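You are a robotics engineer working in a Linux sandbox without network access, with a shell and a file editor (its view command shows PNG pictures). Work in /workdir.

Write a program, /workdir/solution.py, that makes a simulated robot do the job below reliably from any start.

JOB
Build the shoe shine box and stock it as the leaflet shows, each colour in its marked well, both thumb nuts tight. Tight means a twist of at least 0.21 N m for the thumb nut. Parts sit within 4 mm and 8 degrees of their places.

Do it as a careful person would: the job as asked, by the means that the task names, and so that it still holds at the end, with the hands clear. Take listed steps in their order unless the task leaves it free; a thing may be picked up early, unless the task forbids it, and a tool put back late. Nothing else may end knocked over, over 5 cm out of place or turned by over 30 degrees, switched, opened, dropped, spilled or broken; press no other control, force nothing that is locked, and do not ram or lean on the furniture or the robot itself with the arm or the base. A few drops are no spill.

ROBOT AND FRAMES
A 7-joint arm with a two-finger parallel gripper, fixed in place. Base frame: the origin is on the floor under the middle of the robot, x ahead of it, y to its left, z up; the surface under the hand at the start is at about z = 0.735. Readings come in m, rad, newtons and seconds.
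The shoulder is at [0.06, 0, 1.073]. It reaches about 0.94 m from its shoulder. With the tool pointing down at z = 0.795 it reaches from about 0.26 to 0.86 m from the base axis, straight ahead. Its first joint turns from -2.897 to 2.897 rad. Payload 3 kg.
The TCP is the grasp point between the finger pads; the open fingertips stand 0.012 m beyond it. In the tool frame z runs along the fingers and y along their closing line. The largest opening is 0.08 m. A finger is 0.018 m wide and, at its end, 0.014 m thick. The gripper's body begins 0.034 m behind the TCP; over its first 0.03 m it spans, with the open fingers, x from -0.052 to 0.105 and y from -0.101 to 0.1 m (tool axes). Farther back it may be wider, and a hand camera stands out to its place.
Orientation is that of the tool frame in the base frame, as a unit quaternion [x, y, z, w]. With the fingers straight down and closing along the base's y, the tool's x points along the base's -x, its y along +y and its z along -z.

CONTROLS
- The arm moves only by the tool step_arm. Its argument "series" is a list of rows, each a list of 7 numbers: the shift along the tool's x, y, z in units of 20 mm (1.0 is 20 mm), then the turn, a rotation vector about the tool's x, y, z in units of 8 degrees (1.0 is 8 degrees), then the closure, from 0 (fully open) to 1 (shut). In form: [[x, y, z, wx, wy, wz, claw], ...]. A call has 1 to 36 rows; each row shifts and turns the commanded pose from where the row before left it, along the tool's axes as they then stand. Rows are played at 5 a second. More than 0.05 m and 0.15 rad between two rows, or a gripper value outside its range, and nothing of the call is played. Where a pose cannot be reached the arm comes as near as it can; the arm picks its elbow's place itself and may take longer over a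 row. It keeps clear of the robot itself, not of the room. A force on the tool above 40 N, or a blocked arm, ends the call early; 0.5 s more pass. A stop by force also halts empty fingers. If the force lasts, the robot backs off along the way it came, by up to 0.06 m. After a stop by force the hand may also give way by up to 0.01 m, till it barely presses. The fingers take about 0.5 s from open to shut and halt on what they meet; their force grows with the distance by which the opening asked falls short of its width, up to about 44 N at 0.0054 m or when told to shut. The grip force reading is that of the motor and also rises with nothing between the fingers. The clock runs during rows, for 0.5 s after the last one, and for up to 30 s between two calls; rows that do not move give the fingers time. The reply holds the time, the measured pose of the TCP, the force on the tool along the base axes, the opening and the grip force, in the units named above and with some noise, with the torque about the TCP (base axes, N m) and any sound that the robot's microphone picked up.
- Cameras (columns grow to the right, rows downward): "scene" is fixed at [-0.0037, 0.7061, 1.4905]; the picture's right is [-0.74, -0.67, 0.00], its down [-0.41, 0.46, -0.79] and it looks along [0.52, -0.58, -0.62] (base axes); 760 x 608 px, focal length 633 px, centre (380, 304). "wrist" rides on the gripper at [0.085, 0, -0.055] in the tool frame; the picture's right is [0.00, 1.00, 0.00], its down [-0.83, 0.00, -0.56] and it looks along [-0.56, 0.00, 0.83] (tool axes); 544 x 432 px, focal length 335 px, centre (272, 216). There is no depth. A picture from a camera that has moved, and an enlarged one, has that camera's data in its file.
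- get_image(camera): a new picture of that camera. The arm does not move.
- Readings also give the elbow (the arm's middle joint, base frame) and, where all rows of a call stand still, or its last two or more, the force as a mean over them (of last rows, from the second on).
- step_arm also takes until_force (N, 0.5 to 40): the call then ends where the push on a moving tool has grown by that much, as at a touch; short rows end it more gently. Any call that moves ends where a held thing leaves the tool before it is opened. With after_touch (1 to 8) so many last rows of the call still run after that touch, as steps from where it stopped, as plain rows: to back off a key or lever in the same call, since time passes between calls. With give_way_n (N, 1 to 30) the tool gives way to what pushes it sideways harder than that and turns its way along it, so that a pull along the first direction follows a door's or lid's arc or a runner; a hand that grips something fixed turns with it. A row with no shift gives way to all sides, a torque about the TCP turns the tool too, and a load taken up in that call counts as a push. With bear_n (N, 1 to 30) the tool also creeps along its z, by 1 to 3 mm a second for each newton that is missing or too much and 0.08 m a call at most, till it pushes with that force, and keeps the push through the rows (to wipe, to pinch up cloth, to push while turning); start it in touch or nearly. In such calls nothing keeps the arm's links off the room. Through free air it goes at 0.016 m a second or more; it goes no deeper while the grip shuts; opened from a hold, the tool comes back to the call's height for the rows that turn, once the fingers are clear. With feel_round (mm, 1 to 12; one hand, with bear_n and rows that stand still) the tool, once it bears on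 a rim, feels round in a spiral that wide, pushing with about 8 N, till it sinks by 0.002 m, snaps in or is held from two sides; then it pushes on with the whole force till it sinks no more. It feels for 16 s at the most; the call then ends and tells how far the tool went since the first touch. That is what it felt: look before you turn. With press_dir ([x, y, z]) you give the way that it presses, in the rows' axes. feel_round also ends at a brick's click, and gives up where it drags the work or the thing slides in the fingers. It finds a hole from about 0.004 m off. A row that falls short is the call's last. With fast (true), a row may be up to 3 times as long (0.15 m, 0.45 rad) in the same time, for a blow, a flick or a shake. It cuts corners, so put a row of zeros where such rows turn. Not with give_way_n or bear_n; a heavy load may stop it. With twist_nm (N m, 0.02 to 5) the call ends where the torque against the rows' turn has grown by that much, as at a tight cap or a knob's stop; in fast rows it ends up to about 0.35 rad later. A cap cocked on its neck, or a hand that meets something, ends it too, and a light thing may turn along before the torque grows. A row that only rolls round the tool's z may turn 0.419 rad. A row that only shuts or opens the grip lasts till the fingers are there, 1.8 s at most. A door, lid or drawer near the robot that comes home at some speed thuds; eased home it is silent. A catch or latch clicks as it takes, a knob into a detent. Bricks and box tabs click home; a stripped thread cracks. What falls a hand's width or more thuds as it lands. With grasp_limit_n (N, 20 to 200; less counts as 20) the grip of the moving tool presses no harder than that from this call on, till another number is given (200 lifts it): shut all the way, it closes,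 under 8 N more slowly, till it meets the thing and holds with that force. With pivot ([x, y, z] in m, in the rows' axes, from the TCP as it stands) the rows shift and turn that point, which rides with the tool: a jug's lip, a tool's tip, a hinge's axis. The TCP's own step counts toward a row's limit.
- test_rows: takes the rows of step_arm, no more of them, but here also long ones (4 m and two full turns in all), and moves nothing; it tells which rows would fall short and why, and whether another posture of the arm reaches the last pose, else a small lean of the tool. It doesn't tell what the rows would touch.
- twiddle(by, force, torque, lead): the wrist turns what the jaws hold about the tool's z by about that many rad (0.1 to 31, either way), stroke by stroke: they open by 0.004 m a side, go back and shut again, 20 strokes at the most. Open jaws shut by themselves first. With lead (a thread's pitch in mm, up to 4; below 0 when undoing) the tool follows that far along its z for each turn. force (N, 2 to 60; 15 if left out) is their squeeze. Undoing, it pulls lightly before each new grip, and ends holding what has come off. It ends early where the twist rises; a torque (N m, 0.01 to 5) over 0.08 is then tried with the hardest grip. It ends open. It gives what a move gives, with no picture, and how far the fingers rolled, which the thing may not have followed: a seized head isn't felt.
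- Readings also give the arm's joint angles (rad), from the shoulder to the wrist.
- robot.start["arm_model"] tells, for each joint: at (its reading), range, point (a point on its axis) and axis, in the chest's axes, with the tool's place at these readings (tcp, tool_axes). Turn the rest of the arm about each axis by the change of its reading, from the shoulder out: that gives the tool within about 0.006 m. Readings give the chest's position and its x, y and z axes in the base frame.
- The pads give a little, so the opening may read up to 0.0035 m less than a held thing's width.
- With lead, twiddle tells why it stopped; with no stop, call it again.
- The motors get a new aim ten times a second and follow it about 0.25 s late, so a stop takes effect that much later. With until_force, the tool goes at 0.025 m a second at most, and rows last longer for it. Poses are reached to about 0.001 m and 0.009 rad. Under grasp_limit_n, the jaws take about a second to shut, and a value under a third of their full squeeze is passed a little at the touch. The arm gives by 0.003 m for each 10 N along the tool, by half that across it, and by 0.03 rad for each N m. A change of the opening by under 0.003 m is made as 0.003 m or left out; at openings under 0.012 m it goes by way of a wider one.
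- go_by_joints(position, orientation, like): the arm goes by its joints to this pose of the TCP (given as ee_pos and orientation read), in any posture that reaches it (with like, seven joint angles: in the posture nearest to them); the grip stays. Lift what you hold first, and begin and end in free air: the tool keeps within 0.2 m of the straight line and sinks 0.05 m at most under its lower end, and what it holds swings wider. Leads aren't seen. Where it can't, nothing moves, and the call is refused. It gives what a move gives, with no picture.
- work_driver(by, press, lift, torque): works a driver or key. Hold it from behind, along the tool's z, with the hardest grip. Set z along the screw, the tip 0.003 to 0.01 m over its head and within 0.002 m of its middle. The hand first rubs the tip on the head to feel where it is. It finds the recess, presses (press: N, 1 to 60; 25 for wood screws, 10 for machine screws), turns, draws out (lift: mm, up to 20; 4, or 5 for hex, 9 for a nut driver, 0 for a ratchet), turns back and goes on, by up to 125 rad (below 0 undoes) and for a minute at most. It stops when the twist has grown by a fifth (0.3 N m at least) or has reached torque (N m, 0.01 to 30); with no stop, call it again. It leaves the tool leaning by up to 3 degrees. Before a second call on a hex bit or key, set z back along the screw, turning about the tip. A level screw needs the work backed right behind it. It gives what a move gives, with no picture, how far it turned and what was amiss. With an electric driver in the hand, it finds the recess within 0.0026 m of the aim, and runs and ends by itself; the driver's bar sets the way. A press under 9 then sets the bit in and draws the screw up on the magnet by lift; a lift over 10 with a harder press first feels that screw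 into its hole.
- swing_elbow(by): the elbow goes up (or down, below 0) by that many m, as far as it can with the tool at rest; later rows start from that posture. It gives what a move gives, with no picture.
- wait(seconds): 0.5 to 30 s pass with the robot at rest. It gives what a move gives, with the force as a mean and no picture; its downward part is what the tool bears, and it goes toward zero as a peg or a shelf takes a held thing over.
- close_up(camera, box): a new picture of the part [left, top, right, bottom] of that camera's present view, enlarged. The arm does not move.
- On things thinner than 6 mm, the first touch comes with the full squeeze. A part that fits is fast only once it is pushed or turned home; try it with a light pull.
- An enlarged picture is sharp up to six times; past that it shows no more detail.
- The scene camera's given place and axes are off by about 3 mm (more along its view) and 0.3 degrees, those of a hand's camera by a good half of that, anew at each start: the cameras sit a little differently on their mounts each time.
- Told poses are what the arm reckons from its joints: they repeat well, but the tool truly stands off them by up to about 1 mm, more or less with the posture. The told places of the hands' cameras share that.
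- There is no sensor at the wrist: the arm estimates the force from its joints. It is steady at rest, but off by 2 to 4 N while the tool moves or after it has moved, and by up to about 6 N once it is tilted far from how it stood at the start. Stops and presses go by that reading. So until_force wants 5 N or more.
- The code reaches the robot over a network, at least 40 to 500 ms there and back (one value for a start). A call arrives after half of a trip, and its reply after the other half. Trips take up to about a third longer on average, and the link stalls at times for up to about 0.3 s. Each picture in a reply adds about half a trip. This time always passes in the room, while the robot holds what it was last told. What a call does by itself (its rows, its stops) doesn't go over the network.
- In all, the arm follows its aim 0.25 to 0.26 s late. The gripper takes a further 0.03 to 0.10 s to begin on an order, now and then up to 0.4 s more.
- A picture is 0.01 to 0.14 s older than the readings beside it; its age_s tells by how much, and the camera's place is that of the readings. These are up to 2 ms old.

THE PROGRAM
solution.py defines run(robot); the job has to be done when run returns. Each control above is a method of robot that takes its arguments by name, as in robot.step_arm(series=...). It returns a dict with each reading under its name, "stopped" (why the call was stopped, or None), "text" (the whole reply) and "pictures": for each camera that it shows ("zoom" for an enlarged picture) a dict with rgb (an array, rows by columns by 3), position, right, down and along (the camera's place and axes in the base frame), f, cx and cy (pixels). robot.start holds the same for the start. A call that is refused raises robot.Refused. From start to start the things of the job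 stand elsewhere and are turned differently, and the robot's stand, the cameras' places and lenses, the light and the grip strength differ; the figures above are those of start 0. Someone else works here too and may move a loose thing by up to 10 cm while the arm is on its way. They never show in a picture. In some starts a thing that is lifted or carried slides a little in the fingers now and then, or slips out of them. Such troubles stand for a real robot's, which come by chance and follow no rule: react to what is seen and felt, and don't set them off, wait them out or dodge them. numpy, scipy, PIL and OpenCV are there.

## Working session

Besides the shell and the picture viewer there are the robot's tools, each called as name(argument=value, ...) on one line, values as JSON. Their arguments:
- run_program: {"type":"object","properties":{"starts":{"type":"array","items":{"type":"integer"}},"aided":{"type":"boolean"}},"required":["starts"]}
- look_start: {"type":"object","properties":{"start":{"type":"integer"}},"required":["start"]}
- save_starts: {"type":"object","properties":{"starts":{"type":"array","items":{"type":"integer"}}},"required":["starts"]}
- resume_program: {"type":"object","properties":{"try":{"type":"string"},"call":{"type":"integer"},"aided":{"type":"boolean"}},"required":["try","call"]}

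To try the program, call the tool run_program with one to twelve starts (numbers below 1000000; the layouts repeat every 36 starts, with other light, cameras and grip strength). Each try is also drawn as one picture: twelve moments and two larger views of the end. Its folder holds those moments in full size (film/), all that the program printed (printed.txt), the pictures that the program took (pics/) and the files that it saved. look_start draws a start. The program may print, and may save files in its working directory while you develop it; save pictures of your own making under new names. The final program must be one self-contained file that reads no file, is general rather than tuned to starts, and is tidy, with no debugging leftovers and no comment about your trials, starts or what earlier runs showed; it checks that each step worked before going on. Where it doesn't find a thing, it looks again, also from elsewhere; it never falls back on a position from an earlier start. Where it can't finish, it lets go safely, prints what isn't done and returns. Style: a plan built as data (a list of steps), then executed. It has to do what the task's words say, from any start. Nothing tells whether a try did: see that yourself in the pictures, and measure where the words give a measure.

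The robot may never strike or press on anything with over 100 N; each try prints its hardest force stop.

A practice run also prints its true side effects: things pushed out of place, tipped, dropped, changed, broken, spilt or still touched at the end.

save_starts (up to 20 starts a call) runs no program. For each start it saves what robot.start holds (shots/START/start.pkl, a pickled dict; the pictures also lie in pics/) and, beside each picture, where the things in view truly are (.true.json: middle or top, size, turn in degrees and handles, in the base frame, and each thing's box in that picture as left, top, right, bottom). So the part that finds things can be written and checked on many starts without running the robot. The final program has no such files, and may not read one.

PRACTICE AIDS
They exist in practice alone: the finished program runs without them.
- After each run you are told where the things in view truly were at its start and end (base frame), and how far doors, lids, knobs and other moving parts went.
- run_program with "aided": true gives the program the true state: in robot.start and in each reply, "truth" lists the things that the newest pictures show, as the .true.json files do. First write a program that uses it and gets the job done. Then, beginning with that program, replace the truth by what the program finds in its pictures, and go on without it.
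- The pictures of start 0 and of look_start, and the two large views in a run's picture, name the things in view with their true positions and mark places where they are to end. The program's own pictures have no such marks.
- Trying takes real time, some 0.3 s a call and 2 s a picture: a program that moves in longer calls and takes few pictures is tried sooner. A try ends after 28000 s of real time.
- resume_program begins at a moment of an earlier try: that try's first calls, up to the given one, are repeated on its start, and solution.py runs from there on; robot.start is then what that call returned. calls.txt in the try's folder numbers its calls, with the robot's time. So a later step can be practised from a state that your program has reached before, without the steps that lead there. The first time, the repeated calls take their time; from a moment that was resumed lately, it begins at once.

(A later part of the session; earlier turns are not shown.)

```bash
cd /workdir; cat src/f_things.py src/g_plan.py
```

```text
# ---------------------------------------------------------------------------------------------- the things

# A look is one way in which a thing may stand or lie: the piece of it that shows its paint, the attitudes to
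# start from, how freely these vary about its three axes, and how high it may rest.
Look = namedtuple("Look", "shape attitudes sway highest", defaults=[0.037])


def tipped(degrees, count):
    return np.concatenate([turn(np.outer(around(count), Z)) @ turn(angle * DEG * X) for angle in degrees])


def disc_looks(shape):
    return [Look(shape, tipped([0], 1), (0, 0, 0)), Look(shape, tipped([18], 8), (0.5, 0.5, 0))]


def stick_looks(top, shape):
    return [Look(top, tipped([0], 1), (0, 0, 0)), Look(shape, tipped([65, 80, 90], 24), (1, 1, 0))]


def panel_looks(shape):
    return [Look(shape, tipped([0], 48), (0, 0, 1)), Look(shape, tipped([-90, -25, 25, 90], 36), (3, 1, 1))]


Grips = namedtuple("Grips", "width span holds costs")


def grips(width, spots, tilts, depths, flips=(0,), cost=0, span=None):
    """Tool poses in a part's frame, and their costs, from spots (x, z) of one width and the depths of these in the fingers.

    The span is the widest place that the fingers pass on their way there.
    """
    spot, tilt, depth, flip = grid(range(len(spots)), tilts, depths, flips)
    x, z = np.array(spots)[spot].T
    poses = flat(x * MM, 0, flip * np.pi, z * MM) @ pose(R=tool_axes(0 * tilt, tilt * DEG)) @ pose(np.outer(-depth * MM, Z))
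    costs = np.minimum((tilt / 30) ** 2, 1.5 + np.abs(tilt) / 30) + (x / 45) ** 2 + (depth - min(depths)) / 2.5 + spot / 20
    return Grips(width * MM, (span or width) * MM, poses, cost + costs)


def edge_grips(width, spots, turned):
    """Grips across the edges of a panel that lies on either face, at spots (x, z); the fingertips end just short of the table."""
    spot, tilt, face, flip = grid(range(len(spots)), np.array([0, 15, -15, 25, -25, 33, -33, 40, -40]) * DEG, (1, -1), (0, 1))
    x, z = np.array(spots)[spot].T
    frames = flat(x * MM, 0, 0 * x, z * MM) @ spin(face * np.pi / 2, X) @ spin(turned * DEG + flip * np.pi)
    heights = (12 * np.cos(tilt) + 9 * np.abs(np.sin(tilt)) - 2.6) * MM
    return Grips(width * MM, width * MM, frames @ pose(np.outer(heights, Z), tool_axes(0 * tilt, tilt)), 3 + (x / 70) ** 2)


@dataclass(eq=False)
class Kind:
    """A kind of part. A fit of it counts from the quality sure on.

    Its seat takes it from entry above its place on; it may be let go as much as a drop too high.
    The spare grips serve only to lay it better.
    """
    name: str
    shape: Shape
    looks: list
    sure: float
    grips: list
    entry: float
    drops: tuple = (0,)
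    spins: int = 1
    spare_grips: tuple = ()

    @property
    def panel(self):
        return self.shape in (SIDE, DIVIDER, END)

    @property
    def round(self):
        return len(self.shape.profile) > 0

    @property
    def twins(self):
        """The turns that leave it as it was."""
        spins = spin(around(self.spins))
        return np.concatenate([spins, spins @ pose(self.shape.high * Z) @ spin(np.pi, Y)]) if self.shape in (SIDE, DIVIDER) else spins

    def leeway(self, millimetres, degrees):
        return [millimetres] * 3 + [degrees, degrees, 0 if self.round else degrees]


ALL_TILTS = np.array([0, *np.outer([10, 20, 30, 40, 50, 60, 75, 90, 105, 120, 135, 155, 180], (1, -1)).ravel()])
SOME_TILTS = ALL_TILTS[:7]

TINS = Kind("tin", TIN, disc_looks(LID), 0.55, [grips(44, [(0, 14), (0, 10.5)], ALL_TILTS, (5, 8, 10))], 7.7 * MM, (0, 3 * MM), 24)
BOTTLES = Kind("bottle", BOTTLE, stick_looks(BOTTLE, BOTTLE), 0.42,
               [grips(21, [(0, 83)], ALL_TILTS, (3, 7)), grips(30, [(0, 50), (0, 35), (0, 18)], ALL_TILTS[7:], (2, 7), cost=0.5)],
               16 * MM, (0,), 24)
DAUBERS = Kind("dauber", DAUBER, stick_looks(BRUSH, DAUBER), 0.36,
               [grips(24, [(0, 65)], ALL_TILTS, (3, 6, 8)), grips(14, [(0, 40), (0, 25), (0, 12)], ALL_TILTS[9:], (3, 7), cost=2, span=24)],
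               16 * MM, (0,), 24)
NUTS = Kind("thumb nut", NUT, disc_looks(NUT), 0.52, [grips(29, [(0, 10.5)], ALL_TILTS, (5, 7, 9))], 8 * MM, (0,), 24)
SIDES = Kind("side panel", SIDE, panel_looks(SIDE), 0.5,
             [grips(8, [(x, z) for z in (36, 43) for x in (24, -24, 34, -34, 46, -46)], SOME_TILTS, (3, 6), (0, 1))],
             54 * MM, (0, 4 * MM), 1,
             (edge_grips(52, [(x, 26) for x in (0, 35, -35, 70, -70, 100, -100)], 0),
              grips(8, [(x, 36) for x in (75, -75, 118, -118)], ALL_TILTS[:11], (4,), (0, 1), cost=-1)))
DIVIDERS = Kind("divider", DIVIDER, panel_looks(DIVIDER), 0.5,
                [grips(8, [(x, z) for z in (40, 46) for x in (0, 21, -21)], SOME_TILTS, (3, 7))],
                52 * MM, (0, 4 * MM, 8 * MM, 12 * MM), 2,
                (edge_grips(52, [(x, 26) for x in (0, 25, -25, 50, -50)], 0), grips(8, [(50, 36), (-50, 36)], ALL_TILTS[:11], (4,), cost=1)))
ENDS = Kind("end panel", END, panel_looks(END), 0.5,
            [grips(8, [(x, z) for z in (110, 117) for x in (0, 18, -18, 24, -24)], SOME_TILTS, (3, 6))], 54 * MM, (0, 4 * MM), 2,
            (edge_grips(69, [(0, 124)], 90),))
RESTS = Kind("foot rest", REST, [Look(SOLE, tipped([0], 72), (0.5, 0.3, 1))], 0.48,
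             [grips(54, [(x, 6) for x in (0, 20, -20, 45, -45)], SOME_TILTS, (6, 8), (0, 1))], 28 * MM)


@dataclass(eq=False)
class Thing:
    """One part. Once lost it has no pose and is sought near where it was; once in its seat it has the step that put it there."""
    kind: Kind
    paint: str
    pose: np.ndarray = None
    near: np.ndarray = None
    step: object = None
    guesses: list = field(default_factory=list)
    misses: list = field(default_factory=list)

    @property
    def solid(self):
        return self.kind.shape, self.pose

    @property
    def centre(self):
        return place(self.pose, self.kind.shape.middle)

    def __str__(self):
        return f"{self.paint} {self.kind.name}"


Find = namedtuple("Find", "merit kind paint pose")


def overlap(shape, T, others):
    """The share of the shape's core that lies inside any of the others (shape, pose)."""
    points = carry(T, shape.skin[::3] - 3.5 * MM * shape.normals[::3])
    return max([np.mean(other.distance(carry(inverse(U), points)) < 0) for other, U in others], default=0)


def in_rack(shape, rack):
    """The poses in which the rack holds a part of this shape."""
    spots = [(x * MM, y * MM, -10 * MM) for panel, x, y, _ in SLOTS if panel is shape] + [(0, 0, 0)] * (shape is REST)
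    return (rack @ pose(np.reshape(spots, (-1, 1, 3))) @ spin(around(2))).reshape(-1, 4, 4)


def on_end_in_rack(shape, rack):
    """The poses in which a pair of the rack's jaws holds a long panel on one of its ends."""
    spots = [(x + side * out, y, -10) for _, x, y, out in SLOTS for side in (1, -1) if shape in (SIDE, DIVIDER)]
    stands = rack @ pose(np.reshape(spots, (-1, 1, 1, 3)) * MM + shape.high[0] * Z) @ spin(around(2))[:, None]
    return (stands @ spin(np.array([90, -90]) * DEG, Y) @ pose(-shape.middle * Z)).reshape(-1, 4, 4)


def finds(survey, thing, known, rack):
    """What may be this thing in the survey, apart from the known things (shape, pose); places where it was missed count less."""
    kind, paint = thing.kind, thing.paint
    spots = survey.spots(kind.shape, paint, 40)
    for shape, T in known:
        if shape is LEAFLET:
            spots = spots[~np.all([shape.hides(place(inverse(T), v.eye), carry(inverse(T), spots), 3 * MM) for v in survey.views], 0)]
    hints = () if rack is None else in_rack(kind.shape, rack)
    for look in kind.looks if len(spots) else ():
        for T, likeness in zip(*survey.by_paint(look, paint, spots[:12 if kind.round else 16], 3 + (kind is SIDES), hints)):
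            if likeness > 0.2 and overlap(kind.shape, T, known) < 0.45:
                twins = [T, T @ spin(np.pi)] if kind is SIDES else [T]
                best = max((fit(kind.shape, U, survey.views, kind.leeway(4, 6 if any(look.sway[:2]) else 1), reaches=(4, 3, 2))
                            for U in twins), key=lambda f: f.quality)
                missed = sum(np.linalg.norm(miss - place(best.pose, kind.shape.middle)) < 0.03 for miss in thing.misses)
                merit = likeness + best.quality + 0.5 * survey.share(look.shape, best.pose, paint) - 0.2 * min(missed, 2)
                yield Find(merit, kind, paint, best.pose)


def identify(survey, wanted, known, rack):
    """Gives poses to those of the wanted things that the survey shows, the most evident first."""
    taken = []
    found = [find for thing in {(t.kind, t.paint): t for t in wanted}.values() for find in finds(survey, thing, known, rack)]
    for merit, kind, paint, T in sorted(found, key=lambda f: -f.merit):
        thing = next((t for t in wanted if t.pose is None and (t.kind, t.paint) == (kind, paint)), None)
        if thing and merit > 0.9 and overlap(kind.shape, T, known) < 0.45 and overlap(kind.shape, T, taken) < 0.05:
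            thing.pose = T
            taken.append((kind.shape, T))


# ---------------------------------------------------------------------------------------------- planning

HIGH = TABLE + 0.19
SLACK = 3.5 * MM


def hand_points(gap):
    """Points of the hand in the tool's frame, and the room that each one takes."""
    rows = [np.column_stack([carry(T, shape.skin), np.full(len(shape.skin), 0 if shape is FINGER else 2 * MM)])
            for shape, T in [*hand_pieces(pose(), gap), (CAMERA, pose())]]
    wrist = np.array([(0, 0, -150, 48), (0, -58, -135, 40), (0, 55, -122, 18)]) * MM
    return np.concatenate([*rows, wrist])


def part_points(shape):
    return np.column_stack([shape.skin[::3], np.zeros(len(shape.skin[::3]))])


def clearance(poses, spheres, solids, floor=TABLE, within=0.012):
    """For each pose, the least distance of its spheres (x, y, z, radius) from the floor and the solids (shape, pose)."""
    form, poses = poses.shape[:-2], poses.reshape(-1, 4, 4)
    least = np.zeros(len(poses))
    for first in range(0, len(poses), 200):
        some = poses[first:first + 200].astype(np.float32)
        x, y, z = (some[:, i, :3] @ spheres[:, :3].T.astype(np.float32) + some[:, i, 3:] for i in range(3))
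        room = np.minimum(z - floor - spheres[:, 3], within)
        reach = (spheres[:, 3] + within).astype(np.float32)
        for shape, T in solids:
            low, high = np.percentile(carry(T, shape.corners), (0, 100), axis=0).astype(np.float32)
            at = np.nonzero((z < high[2] + reach) & (x > low[0] - reach) & (x < high[0] + reach)
                            & (y > low[1] - reach) & (y < high[1] + reach))
            points, radii = carry(inverse(T), np.column_stack([x[at], y[at], z[at]])), spheres[at[1], 3]
            for group in (radii < 5 * MM, radii >= 5 * MM):
                if group.any():
                    where = at[0][group], at[1][group]
                    room[where] = np.minimum(room[where], shape.distance(points[group], within + radii[group].max()) - radii[group])
        least[first:first + 200] = room.min(1)
    return least.reshape(form)


def arm_clearance(chain, q, solids):
    """The least distance of the forearm and the wrist from the table and the solids."""
    tools, joints, _ = chain.forward(q)
    centres = np.stack([place(tools, -0.225 * Z), *[joints[:, 4] + share * (joints[:, 3] - joints[:, 4]) for share in (0, 0.3, 0.6)]], 1)
    return clearance(pose(centres), np.array([[0, 0, 0, 0.075]]), solids, within=0.03).min(1)


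def way_up(tools):
    """The direction in which the open fingers leave what they straddle: upwards, and backwards too if they lean far."""
    closing, along = tools[..., :3, 1], tools[..., :3, 2]
    return unit(Z - closing * closing[..., 2:] - 0.6 * along * (along[..., 2:] > -0.68))


def rise(tools, spheres, least):
    """How far each tool has to rise for its spheres to pass over everything."""
    lowest = (tools[..., 2, :3] @ spheres[:, :3].T - spheres[:, 3]).min(-1) + tools[..., 2, 3]
    return np.maximum(HIGH - lowest, least)


def stances(chain, tools, gap, solids, lift):
    """The cost of standing at each tool pose, having come down from lift above it."""
    form, tools = tools.shape[:-2], tools.reshape(-1, 4, 4)
    costs = np.full(len(tools), np.inf)
    ok = np.flatnonzero((tools[:, 2, 2] < -0.3) & (np.abs(tools[:, 2, 1]) < 0.65))
    room = clearance(tools[ok], hand_points(gap), solids)
    ok, room = ok[room > 0.8 * MM], room[room > 0.8 * MM]
    if len(ok):
        q, joints = chain.postures(tools[ok])
        ok, room, q, joints = (v[joints > 0.05] for v in (ok, room, q, joints))
    if len(ok):
        above, reached = chain.solve(shifted(tools[ok], lift * way_up(tools[ok])), q, 12)
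        joints, camera_low = np.minimum(joints, chain.room(above)), np.minimum(np.arcsin(tools[ok, 2, 0]), 0)
        cost = (3 * np.maximum(1 - room / (6 * MM), 0) ** 2 + 0.4 * (1 - room / 0.012) + 5 * np.maximum(1 - joints / 0.45, 0) ** 2
                + 0.03 * (q[:, 6] ** 2 + q[:, 4] ** 2) + 1 + tools[ok, 2, 2] + 2 * camera_low ** 2)
        costs[ok] = np.where(reached & (joints > 0.05) & (arm_clearance(chain, q, solids) > 5 * MM), cost, np.inf)
    return costs.reshape(form)


def pickings(chain, tools, gap, solids):
    """The same for taking a thing, which the camera has to see from above."""
    costs, sighted = np.full(tools.shape[:-2], np.inf), tools[..., 2, 0] > -0.45
    costs[sighted] = stances(chain, tools[sighted], gap, solids, 0.19)
    return costs


def column(tool):
    """The tool poses on the ways to and from this one, with open fingers and with a load."""
    return shifted(tool, np.concatenate([np.outer(np.array([0, 8, 18, 32, 50, 75, 110]) * MM, way) for way in (way_up(tool), Z)]))


def column_clear(tool, gap, solids):
    return clearance(column(tool), hand_points(gap), solids).min() > 0.5 * MM


def placements(chain, span, hold, goals, solids, drops):
    """The cost of each hold (first axis) for putting the part at each goal, with the tool poses and drops for it."""
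    tools = goals @ hold[:, None]
    costs, chosen = np.full(tools.shape[:2], np.inf), np.zeros(tools.shape[:2])
    for drop in drops:
        todo = costs > 2
        cost = stances(chain, shifted(tools[todo], drop * Z), span + 2 * SLACK, solids, 0.17) + drop / (5 * MM)
        chosen[todo] = np.where(cost < costs[todo], drop, chosen[todo])
        costs[todo] = np.minimum(cost, costs[todo])
    return costs, shifted(tools, chosen[..., None] * Z), chosen


def best_placement(costs, tools, span, solids):
    for index in np.argsort(costs)[:12]:
        if np.isfinite(costs[index]) and column_clear(tools[index], span + 2 * SLACK, solids):
            return index
    return None


# Goals are poses for a part, with their costs, the drops from which it may be let go and the grips that may bring it there.
Goals = namedtuple("Goals", "poses costs drops grips")
Move = namedtuple("Move", "cost tool end gap hold grips")


def usable_grips(kind, goals, low=-1, high=20):
    """Of the holds with costs from low to high, those that clear the part itself and point down at some goal."""
    for width, span, holds, costs in goals.grips:
        usable = (costs > low) & (costs <= high) & ((goals.poses @ holds[:, None])[..., 2, 2].min(1) < -0.3)
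        usable[usable] = clearance(holds[usable], hand_points(span + 2 * SLACK), [(kind.shape, pose())], -1) > 1.5 * MM
        if usable.any():
            yield Grips(width, span, holds[usable], costs[usable])


def best_move(chain, thing, grips, goals, solids, bound):
    """The cheapest move below the bound, by one of these grips, that takes the thing to one of the goals; or None."""
    _, span, holds, hold_costs = grips
    tools, gaps = thing.pose @ thing.kind.twins @ holds[:, None], np.minimum(span + 2 * np.array([7 * MM, SLACK]), OPEN)
    options = np.array([pickings(chain, tools, gap, solids) + extra for gap, extra in zip(gaps, (0, 1.5))])
    live = np.flatnonzero(options.min((0, 2)) + hold_costs < bound)
    if len(live) == 0:
        return None
    costs, ends, _ = placements(chain, span, holds[live], goals.poses, solids, goals.drops)
    costs += goals.costs
    totals = options[:, live] + (costs.min(1) + hold_costs[live])[:, None]
    for index in np.argsort(totals, axis=None)[:40]:
        narrow, row, turned = np.unravel_index(index, totals.shape)
        tool = tools[live[row], turned]
        if totals.flat[index] >= bound:
            break
        end = best_placement(costs[row], ends[row], span, solids) if column_clear(tool, gaps[narrow], solids) else None
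        if end is not None:
            return Move(totals.flat[index], tool, ends[row, end], gaps[narrow], holds[live[row]], grips)
    return None


def plan_pick(chain, thing, goals, solids):
    """The best way to take the thing so that it can be put at one of the goals, or None. Cheap holds are weighed first."""
    best, limits = None, (-1, 1.3, 2.5, 4, 5.5, 20)
    for low, high in zip(limits, limits[1:]):
        for grips in usable_grips(thing.kind, goals, low, high):
            best = best_move(chain, thing, grips, goals, solids, best.cost if best else 99) or best
        if best and best.cost < high + 1.2:
            break
    return best


def onward(chain, kind, poses, goals, solids):
    """For each pose of a part, the cost of one move from there to one of the goals."""
    costs = np.full(len(poses), np.inf)
    for _, span, holds, hold_costs in usable_grips(kind, goals):
        putting = (placements(chain, span, holds, goals.poses, solids, goals.drops)[0] + goals.costs).min(1) + hold_costs
        live = np.isfinite(putting)
        taking = pickings(chain, poses[:, None, None] @ kind.twins[:, None] @ holds[live], span + 3 * SLACK, solids)
        costs = np.minimum(costs, (taking + putting[live]).min((1, 2), initial=np.inf))
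    return costs


def plan_push(chain, thing, goals, solids):
    """Where the shut fingers start, and their shift, to slide the thing to where it can be taken to a goal; or None."""
    kind, hand, lengths = thing.kind, hand_points(0), np.arange(0.012, 0.14, 0.012)
    ways = level(heading(thing.pose[:3, 2 if kind.round else 0]) + around(4))
    ends = shifted(thing.pose, ways[:, None] * lengths[:, None])
    room = clearance(shifted(ends, 3 * MM * Z), part_points(kind.shape), solids)
    costs, free = np.full(room.shape, np.inf), np.minimum.accumulate(room, 1) > 0
    costs[free] = onward(chain, kind, ends[free], goals, solids)
    costs[:, 1:] = np.minimum(costs[:, :-1], costs[:, 1:] + 8) / 2 + costs[:, 1:] / 2
    for index in np.argsort(costs + 20 * lengths, axis=None)[:np.isfinite(costs).sum()]:
        way, length = ways[index // len(lengths)], lengths[index % len(lengths)]
        yaw, lean, height = grid(heading(way) + around(4), np.array([0, -15, 15]) * DEG, np.array([16, 20, 24, 29]) * MM)
        lowest = carry(thing.pose, kind.shape.corners)[:, 2].min()
        tools = pose(thing.centre * (1, 1, 0) + np.outer(lowest + height, Z), tool_axes(yaw, lean))
        tracks = shifted(tools[:, None], np.outer(np.arange(-0.2, 0, 2 * MM), way))
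        starts = tracks[np.arange(len(tools)), (clearance(tracks, hand, [thing.solid], 0) < 5 * MM).argmax(1)]
        shift = (length + 4 * MM) * way
        efforts = stances(chain, shifted(starts[:, None], np.outer(np.linspace(0, 1, 8), shift)), 0, solids, 0.19).max(1) + 200 * height
        efforts[clearance(shifted(starts, 6 * MM * way), hand[hand[:, 3] == 0], [thing.solid], 0) > 0.5 * MM] = np.inf
        for best in np.argsort(efforts)[:np.isfinite(efforts).sum()]:
            if column_clear(starts[best], 0, [*solids, thing.solid]):
                return starts[best], shift
    return None


def route(chain, start, goal, spheres, solids, floor):
    """Postures that lead from start to goal, raised and drawn in as far as needed to pass everything."""
    best = None
    for shoulder, elbow in ((0, 0), (0.12, 0), (0.3, 0.15), (0.5, 0.4), (0.8, 0.7)):
        offset = np.array([0, -shoulder, 0, elbow, 0, 0, 0])
        stops = np.clip([start, start + offset, goal + offset, goal] if shoulder else [start, goal], chain.low + 0.02, chain.high - 0.02)
        path = np.concatenate([np.linspace(a, b, 3 + int(np.abs(b - a).max() / 0.06)) for a, b in zip(stops, stops[1:])])
        room = np.minimum(clearance(chain.forward(path)[0], spheres, solids, floor, 0.03), arm_clearance(chain, path, solids))
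        margin = room.min() - min(0.025, 0.8 * room[0], 0.8 * room[-1], room[0] - MM, room[-1] - MM)
        if best is None or margin > best[0]:
            best = margin, stops
        if margin >= 0:
            break
    if best[0] < -0.015:
        raise Trouble("there is no clear way for the arm")
    return [q for a, b in zip(best[1], best[1][1:]) for q in legs(chain, a, b)]


def legs(chain, a, b):
    """Splits a move of the joints till each leg keeps the tool near a straight line."""
    points = chain.forward(np.linspace(a, b, 9))[0][:, :3, 3]
    off = points - np.linspace(points[0], points[-1], 9)
    if np.linalg.norm(off, axis=1).max() < 0.1 and points[:, 2].min() > points[[0, -1], 2].min() - 0.03:
        return [b]
    return legs(chain, a, (a + b) / 2) + legs(chain, (a + b) / 2, b)
```

```bash
cd /workdir; cat src/h_scene.py
```

```text
# ---------------------------------------------------------------------------------------------- keeping track

# Places to look at, as (x, y) in the base's frame, swing from the line of the arm and slant, in degrees.
RACK_SIGHTS = [(-0.37, 0, 0, 30), (-0.37, 0, 40, 12), (-0.37, 0, -55, 15)]
STOCK_SIGHTS = [(0.3, 0, -45, 30), (0.33, 0.12, 0, 25), (0.33, -0.1, 0, 5), (0.35, 0, 45, 25), (0.2, 0.1, 20, 10)]
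BASE_SIGHTS = [(0, 0, 90, 30), (0, 0, 0, 5), (0, 0, 0, 45), (0, 0, -90, 30)]
REVIEW_SIGHTS = [(0, 0, 60, 15), (0, 0, -60, 15)]
SURE = 0.45


class Scene:
    """What is known of the table and of the hand's load, and the moves through free air to learn more."""

    def __init__(self, arm, things):
        self.arm, self.things = arm, things
        self.fixtures, self.marks = {}, {}
        self.held, self.in_hand, self.grips = None, None, None
        self.floor = TABLE + 0.27
        self.first_picture = arm.robot.start["pictures"]["wrist"]
        self.lens = self.told_lens = inverse(arm.tool) @ camera_pose(self.first_picture)

    @property
    def base(self):
        return self.fixtures[BASE]

    @property
    def load(self):
        return self.arm.tool @ self.in_hand

    def standing(self, *without):
        return [thing for thing in self.things if thing.pose is not None and thing is not self.held and thing not in without]

    def loose(self, *without):
        return [thing for thing in self.standing(*without) if thing.step is None]

    def solids(self, *without):
        return [(shape, T) for shape, T in self.fixtures.items() if shape not in without] + [t.solid for t in self.standing(*without)]

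    def blockers(self, *without):
        """What may hide things from the camera, the hand's load included."""
        load = [(self.held.kind.shape, self.load)] if self.held and self.held not in without else []
        return [(shape, T) for shape, T in self.solids(*without) if shape not in (RACK, TRAY, LEAFLET)] + load

    def spheres(self):
        load = np.zeros((0, 3)) if self.held is None else carry(self.in_hand, self.held.kind.shape.skin[::3])
        return np.concatenate([hand_points(self.arm.gap), np.column_stack([load, np.zeros(len(load))])])

    def lying_on(self, shape, T, *without):
        """The loose things that the shape would meet if it were lifted from the pose T."""
        lifted = shifted(T, np.outer(np.arange(0.01, 0.1, 0.008), Z))
        return [thing for thing in self.loose(*without) if clearance(lifted, part_points(shape), [thing.solid], 0).min() < -3 * MM]

    def on_tray(self, thing):
        """Poses on the emptiest spots of the tray, upright or lying, with their costs."""
        shape, shoulder = thing.kind.shape, self.arm.chain.shoulder
        spots = carry(self.fixtures[TRAY], box(np.linspace(-90, 90, 7), (-125, -100, -75, -50, -25, 105, 125), (8,)) * MM)
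        room = clearance(pose(spots), np.array([[0, 0, 0.03, 0]]), self.solids(thing, TRAY), 0, 0.12)
        costs = 25 * (0.12 - room) + 6 * np.abs(np.linalg.norm((spots - shoulder)[:, :2], axis=1) - 0.55)
        costs += 2.0 * (np.linalg.norm(spots - thing.centre, axis=1) < 0.05) + 3 * (not thing.kind.round)
        yaws = spin(heading(self.fixtures[TRAY][:3, 0]) + around(8))
        attitudes = [(pose(), 0), *[(T @ spin(np.pi / 2, Y), 4) for T in yaws]] if thing.kind.round else [(T, 0) for T in yaws]
        for spot in leaders(spots[:, None], -costs, 0.07, 3):
            for T, cost in attitudes:
                yield shifted(T, spots[spot] - place(T, shape.middle) * (1, 1, 0) - carry(T, shape.corners)[:, 2].min() * Z), costs[spot] + cost

    def resting_places(self, thing):
        """The free poses, on the tray or in the rack, in which the thing may be set aside, and their costs."""
        shape = thing.kind.shape
        places = list(self.on_tray(thing)) if TRAY in self.fixtures else []
        if RACK in self.fixtures:
            places += [(T, 0) for T in in_rack(shape, self.fixtures[RACK])] + [(T, 4) for T in on_end_in_rack(shape, self.fixtures[RACK])]
        others = self.solids(thing, RACK)
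        free = [(T, cost) for T, cost in places if clearance(shifted(T, 4 * MM * Z), part_points(shape), others, 0) > 3 * MM]
        if not free:
            raise Trouble(f"there is no room to set the {thing} aside")
        return (np.array(part) for part in zip(*free))

    def resting_goals(self, thing, then=None):
        """The resting places as goals; if other goals are to follow, those from which one move leads there, or None."""
        kind, (poses, costs) = thing.kind, self.resting_places(thing)
        if then:
            costs = costs + onward(self.arm.chain, kind, poses, then, self.solids(thing))
        useful, spins = np.isfinite(costs), spin(around(8 if kind.round else 1))
        if not useful.any():
            return None
        costs = np.repeat(costs[useful] - costs.min(), len(spins))
        return Goals((poses[useful, None] @ spins).reshape(-1, 4, 4), costs, (0,), [*kind.grips, *kind.spare_grips])

    def stages(self, thing, goals):
        """The goals, then the resting places that are one, two and three moves short of them."""
        for _ in range(4):
            yield goals
            goals = self.resting_goals(thing, goals)
            if goals is None:
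                return

    # Moving

    def rise(self):
        """Lifts the hand till it and its load pass over everything."""
        way = Z if self.held else way_up(self.arm.aim)
        lift = rise(self.arm.aim, self.spheres(), 0) / way[2]
        if lift > 3 * MM:
            self.check(self.arm.move(shifted(self.arm.aim, lift * way)))

    def travel(self, q):
        for stop in route(self.arm.chain, self.arm.q, q, self.spheres(), self.solids(), self.floor):
            self.check(self.arm.jump(stop))

    def lose(self, thing, near):
        thing.pose, thing.near, thing.step = None, near, None

    def miss(self, thing):
        """Notes that the thing is not where it was taken to be."""
        thing.misses.append(thing.centre)
        self.lose(thing, thing.centre if thing.near is None else thing.near)

    def check(self, stopped=None):
        """Raises if the load has gone or a move was stopped."""
        if self.held and self.arm.gap < self.grips.width - 5.5 * MM:
            thing, self.held = self.held, None
            self.lose(thing, place(self.load, thing.kind.shape.middle))
            thing.guesses = [T for T in thing.guesses if np.linalg.norm((place(T, thing.kind.shape.middle) - thing.near)[:2]) < 0.03]
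            raise Trouble(f"the {thing} has left the fingers")
        if stopped:
            raise Trouble(f"the arm was stopped: {stopped}")

    # Looking

    def picture(self, points=None):
        """A view from where the hand stands, enlarged on the points if there are any."""
        arm, box = self.arm, None
        if points is not None:
            size = np.array(self.first_picture["rgb"].shape[1::-1])
            pixels = np.clip(View(self.first_picture, arm.tool, arm.gap, self.lens).project(points), 0, size)
            share = np.clip((np.ptp(pixels, axis=0) / size).max(), 0.2, 1)
            corner = np.clip((pixels.min(0) + pixels.max(0) - share * size) / 2, 0, (1 - share) * size)
            box = [int(v) for v in (*corner, *(corner + share * size))] if share < 0.85 else None
        reply = arm.robot.close_up(camera="wrist", box=box) if box else arm.robot.get_image(camera="wrist")
        picture = reply["pictures"]["zoom" if box else "wrist"]
        arm.retrim((camera_pose(picture) @ inverse(self.told_lens))[:3, :3])
        return View(picture, arm.tool, arm.gap, self.lens)

    def gaze(self, target, swing, slant, distance, points=None):
        """The view of a target from about this swing, slant (degrees) and distance, in a list; none if out of reach."""
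        chain = self.arm.chain
        farther, share, more = grid((0, 0.05, 0.12), (1, 0.7, 0.4), (0, 10, -10, 20, 30))
        axes = tool_axes(heading(target - chain.shoulder) + share * swing * DEG, (slant + more) * DEG)
        tools = pose(target, axes @ turn(np.pi / 2 * Z)) @ pose(np.outer(-distance - farther, Z)) @ inverse(self.lens)
        q, room = chain.postures(tools)
        free = (room > 0.08) & (clearance(tools, self.spheres(), self.solids(), self.floor, 0.03) > 0.02)
        free &= arm_clearance(chain, q, self.solids()) > 0.025
        if not free.any():
            return []
        self.travel(q[np.where(free, 20 * farther + 3 * (1 - share) + np.abs(more) / 15, np.inf).argmin()])
        self.arm.pause()
        return [self.picture(points)]

    def tour(self, sights, distance=0.42):
        return [view for x, y, *angles in sights for view in self.gaze(place(self.base, (x, y, 0.025)), *angles, distance)]

    def find_flat(self, shape, survey, **search):
        """The best fit of a shape that lies level, either way round."""
        poses = [T @ spin(angle) for T in survey.by_outline(shape, **search) for angle in (0, np.pi)]
        return max((fit(shape, T, survey.views, [8, 8, 0, 0, 0, 3], reaches=(8, 5, 3)) for T in poses), key=lambda f: f.quality)

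    def find_base(self):
        """Sweeps the table ever more widely till the base shows, and returns the views."""
        shoulder, views = self.arm.chain.shoulder, []
        ahead = heading(self.arm.tool[:3, 3] - shoulder)
        for swings in ((0, -40, 40), (20, -20), (65, -65), (90, -90)):
            for swing in swings:
                views += self.gaze(np.append((shoulder + 0.58 * level(ahead + swing * DEG))[:2], TABLE), 0, 20, 0.58)
            found = self.find_flat(BASE, Survey(views), count=3)
            if found.quality > SURE:
                self.fixtures[BASE] = found.pose
                return views
        raise Trouble("the base is nowhere to be seen")

    def find_leaflet(self, views):
        """The leaflet stands in the way behind the base; the hand keeps high unless it is found."""
        attitudes = turn(np.outer(heading(self.base[:3, 0]) + np.linspace(-0.6, 0.6, 9), Z))
        spots = carry(self.base, box(np.linspace(-0.3, 0.3, 11), np.linspace(0.12, 0.42, 6), (0.05,)))
        poses, _ = Survey(views).by_paint(Look(LEAFLET_FOOT, attitudes, (0, 0, 1), 0), "white", spots, 5)
        found = max((fit(LEAFLET, T, views, [8, 8, 0, 0, 0, 3], reaches=(8, 5, 3)) for T in poses), key=lambda f: f.quality)
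        if found.quality > SURE:
            self.fixtures[LEAFLET], self.floor = found.pose, HIGH - 0.03

    def read_marks(self, steps, views):
        """Notes for each of the steps, all of one kind, the paint that its well is marked with."""
        paints = [thing.paint for thing in self.things if thing.kind is steps[0].kind]
        shown = np.zeros((len(steps), len(paints)))
        for view in views:
            maps = paint_maps(view)[1]
            for row, step in enumerate(steps):
                points = carry(self.base, step.mark)
                pixels = view.project(points[view.shows(points, self.blockers(BASE))])[None]
                shown[row] += [sample(maps[paint], pixels).sum() if pixels.size else 0 for paint in paints]
        for row, column in zip(*linear_sum_assignment(shown / (shown.sum(1, keepdims=True) + 500), maximize=True)):
            self.marks[steps[row]] = paints[column]

    def identify(self, survey, things):
        identify(survey, [t for t in things if t.pose is None], self.solids(RACK, TRAY), self.fixtures.get(RACK))

    def explore(self, plan):
        """Finds the base, learns how the camera sits, and finds everything else."""
        self.check(self.arm.move(shifted(self.arm.aim, max(TABLE + 0.41 - self.arm.aim[2, 3], 0) * Z)))
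        sweep = self.find_base()
        rack, stock = self.tour(RACK_SIGHTS), self.tour(STOCK_SIGHTS)
        self.find_leaflet(sweep + stock[-1:] + rack[:1])
        near = self.tour(BASE_SIGHTS, 0.3)
        found, mount = calibrate(self.base, sweep + rack + stock + near, [])
        self.fixtures[BASE], self.lens = found.pose, self.lens @ mount
        rack, stock = Survey(rack), Survey(stock)
        tray = self.find_flat(TRAY, stock, avoid=[self.base], count=3)
        rest = self.find_flat(REST, rack, heights=[0.018], avoid=[self.base])
        if tray.quality > SURE:
            self.fixtures[TRAY] = tray.pose
        if rest.quality > SURE:
            self.fixtures[RACK] = next(t for t in self.things if t.kind is RESTS).pose = rest.pose
        for survey, is_round in ((rack, False), (stock, True)):
            self.identify(survey, [t for t in self.things if t.kind.round == is_round])
        for kind in dict.fromkeys(step.kind for step in plan if step.mark is not None):
            self.read_marks([step for step in plan if step.kind is kind], near)

    def search(self, thing):
        """Looks round where the thing was last, then all over the table, and yields whenever it has a pose to try."""
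        if thing.pose is not None:
            yield
        while thing.guesses:
            thing.pose = thing.guesses.pop()
            yield
        places = [] if thing.near is None else [np.append(thing.near[:2], TABLE + 0.02)]
        places += list(carry(self.base, box((0.3, 0.5, 0, -0.36), (0.12, -0.12), (0.02,))))
        for target in sorted(places, key=lambda p: np.linalg.norm(p - places[0])):
            views = [view for angles in ((-60, 22), (0, 12), (60, 22)) for view in self.gaze(target, *angles, 0.4)]
            for survey in [Survey(views)] * 2 if views else ():
                self.identify(survey, self.things)
                if thing.pose is None:
                    break
                yield

    # Measuring

    def refit(self, thing, views, millimetres=3, degrees=5):
        return fit(thing.kind.shape, thing.pose, views, thing.kind.leeway(millimetres, degrees), self.blockers(thing), (4, 2.5, 1.5, 1.5))

    def locate(self, thing, views):
        """The best fit near the thing's pose; unless the nearest one is plainly good, those round it are tried too."""
        kind, found, T = thing.kind, self.refit(thing, views), thing.pose
        if found.quality > kind.sure + 0.17 and not kind.panel:
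            return found
        ways = level(around(6))
        starts = list(shifted(T, np.concatenate([9 * ways, np.outer((-14, -7, 7, 14), Z)]) * MM))
        if kind in (TINS, NUTS):
            starts += list(T @ pose(kind.shape.middle, turn(15 * DEG * ways)) @ pose(-kind.shape.middle))
        if kind.panel:
            foot = pose(np.append(thing.centre[:2], carry(T, kind.shape.corners)[:, 2].min()))
            starts += list(foot @ spin(np.array([3, -3, 6, -6, 9, -9]) * DEG, np.cross(Z, T[:3, 1])) @ inverse(foot) @ T)
            starts += list((found.pose @ pose(np.outer(np.arange(-48, 50, 8), X)[:, None] * MM) @ spin(around(2))).reshape(-1, 4, 4))
        other = best_fit(kind.shape, starts, views, kind.leeway(4, 6), self.blockers(thing))
        other = fit(kind.shape, other.pose, views, kind.leeway(1, 1), self.blockers(thing), (1.5,))
        return other if other.quality > found.quality + (0.01 if kind.panel else 0.03) else found

    def surroundings(self, thing, margin):
        shape = thing.kind.shape
        return carry(thing.pose, box(*np.transpose([shape.low - margin, shape.high + margin])))

    def inspect(self, thing):
        """Measures a thing from two sides, and searches for it if it has gone."""
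        for _ in self.search(thing):
            views = [view for swing in (-50, 50)
                     for view in self.gaze(thing.centre, swing, 25, 0.3 if thing.kind.round else 0.36, self.surroundings(thing, 0.04))]
            found = self.locate(thing, views) if views else None
            others = [t.solid for t in self.standing(thing)]
            if found and found.quality > thing.kind.sure and overlap(thing.kind.shape, found.pose, others) < 0.2:
                thing.pose, thing.guesses = found.pose, []
                if angle_between(thing.pose[:3, 2], Z) < 3 * DEG:
                    thing.pose = pose(thing.pose[:3, 3], tip_onto(thing.pose[:3, 2], Z) @ thing.pose[:3, :3])
                    thing.pose = self.refit(thing, views, 1, 0).pose
                return views
            self.miss(thing)
        raise Trouble(f"the {thing} is nowhere to be seen")

    def set_base(self, T):
        """What is in the base goes along with it."""
        change = T @ inverse(self.base)
        self.fixtures[BASE] = T
        for thing in self.things:
            if thing.step:
                thing.pose = change @ thing.pose

    def refit_base(self, views):
        """Measures the base anew, and finds it again if it has been moved; returns whether enough of it showed."""
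        found = fit(BASE, self.base, views, [2, 2, 2, 0.1, 0.1, 0.5], self.blockers(BASE), (3, 2, 1.2))
        if found.count <= 60:
            return False
        farther = fit(BASE, self.base, views, [5, 5, 1, 0.1, 0.1, 2], self.blockers(BASE), (8, 5, 3, 2, 1.2))
        found = farther if farther.quality > found.quality + 0.03 else found
        if found.quality < SURE:
            self.rise()
            views = self.tour(BASE_SIGHTS)
            poses = [T @ spin(np.pi * (T[:3, 0] @ self.base[:3, 0] < 0)) for T in Survey(views).by_outline(BASE, count=8)]
            for T in poses:
                self.set_base(T)
                again = fit(BASE, T, views, [8, 8, 0, 0, 0, 3], self.blockers(BASE), (8, 5, 3))
                found = max(found, again, key=lambda f: f.quality)
            self.set_base(found.pose)
            raise Trouble("the base was not where it had been")
        self.set_base(found.pose)
        return True

    def refit_load(self, views):
        """Measures how the held thing sits in the fingers, taking it to have slid or swung only if that fits clearly better."""
        kind, tool = self.held.kind, self.arm.tool
        up = unit(Z - tool[:3, 1] * tool[2, 1])
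        pinch = pose(place(tool, 4 * MM * Z), np.column_stack([np.cross(tool[:3, 1], up), tool[:3, 1], up]))
        centre = inverse(self.load) @ pinch
        steady, loose = ([2, 0.7, 0.05, 0.3, 0.2, 0], [3, 0.7, 4, 0.3, 5, 0]) if kind.round else (
            [0.05, 0.7, 0.05, 0, 0.03, 0.1], [0.25, 0.7, 4, 0, 5, 0.1])
        found, starts = fit(kind.shape, self.load, views, steady, (), (3, 2, 1.5, 1), centre), [self.load]
        if found.quality < kind.sure + 0.2:
            sink, swing = grid(np.array([0, 4, 8, 13]) * MM, np.array([0, 5, -5, 11, -11, 19, -19, 30, -30]) * DEG)
            starts = pinch @ pose(np.outer(-sink, Z)) @ spin(swing, Y) @ inverse(centre)
        slid = best_fit(kind.shape, starts, views, loose, (), centre)
        if slid.quality > found.quality + 0.05:
            found = slid
        self.in_hand = inverse(tool) @ found.pose
        return found
```

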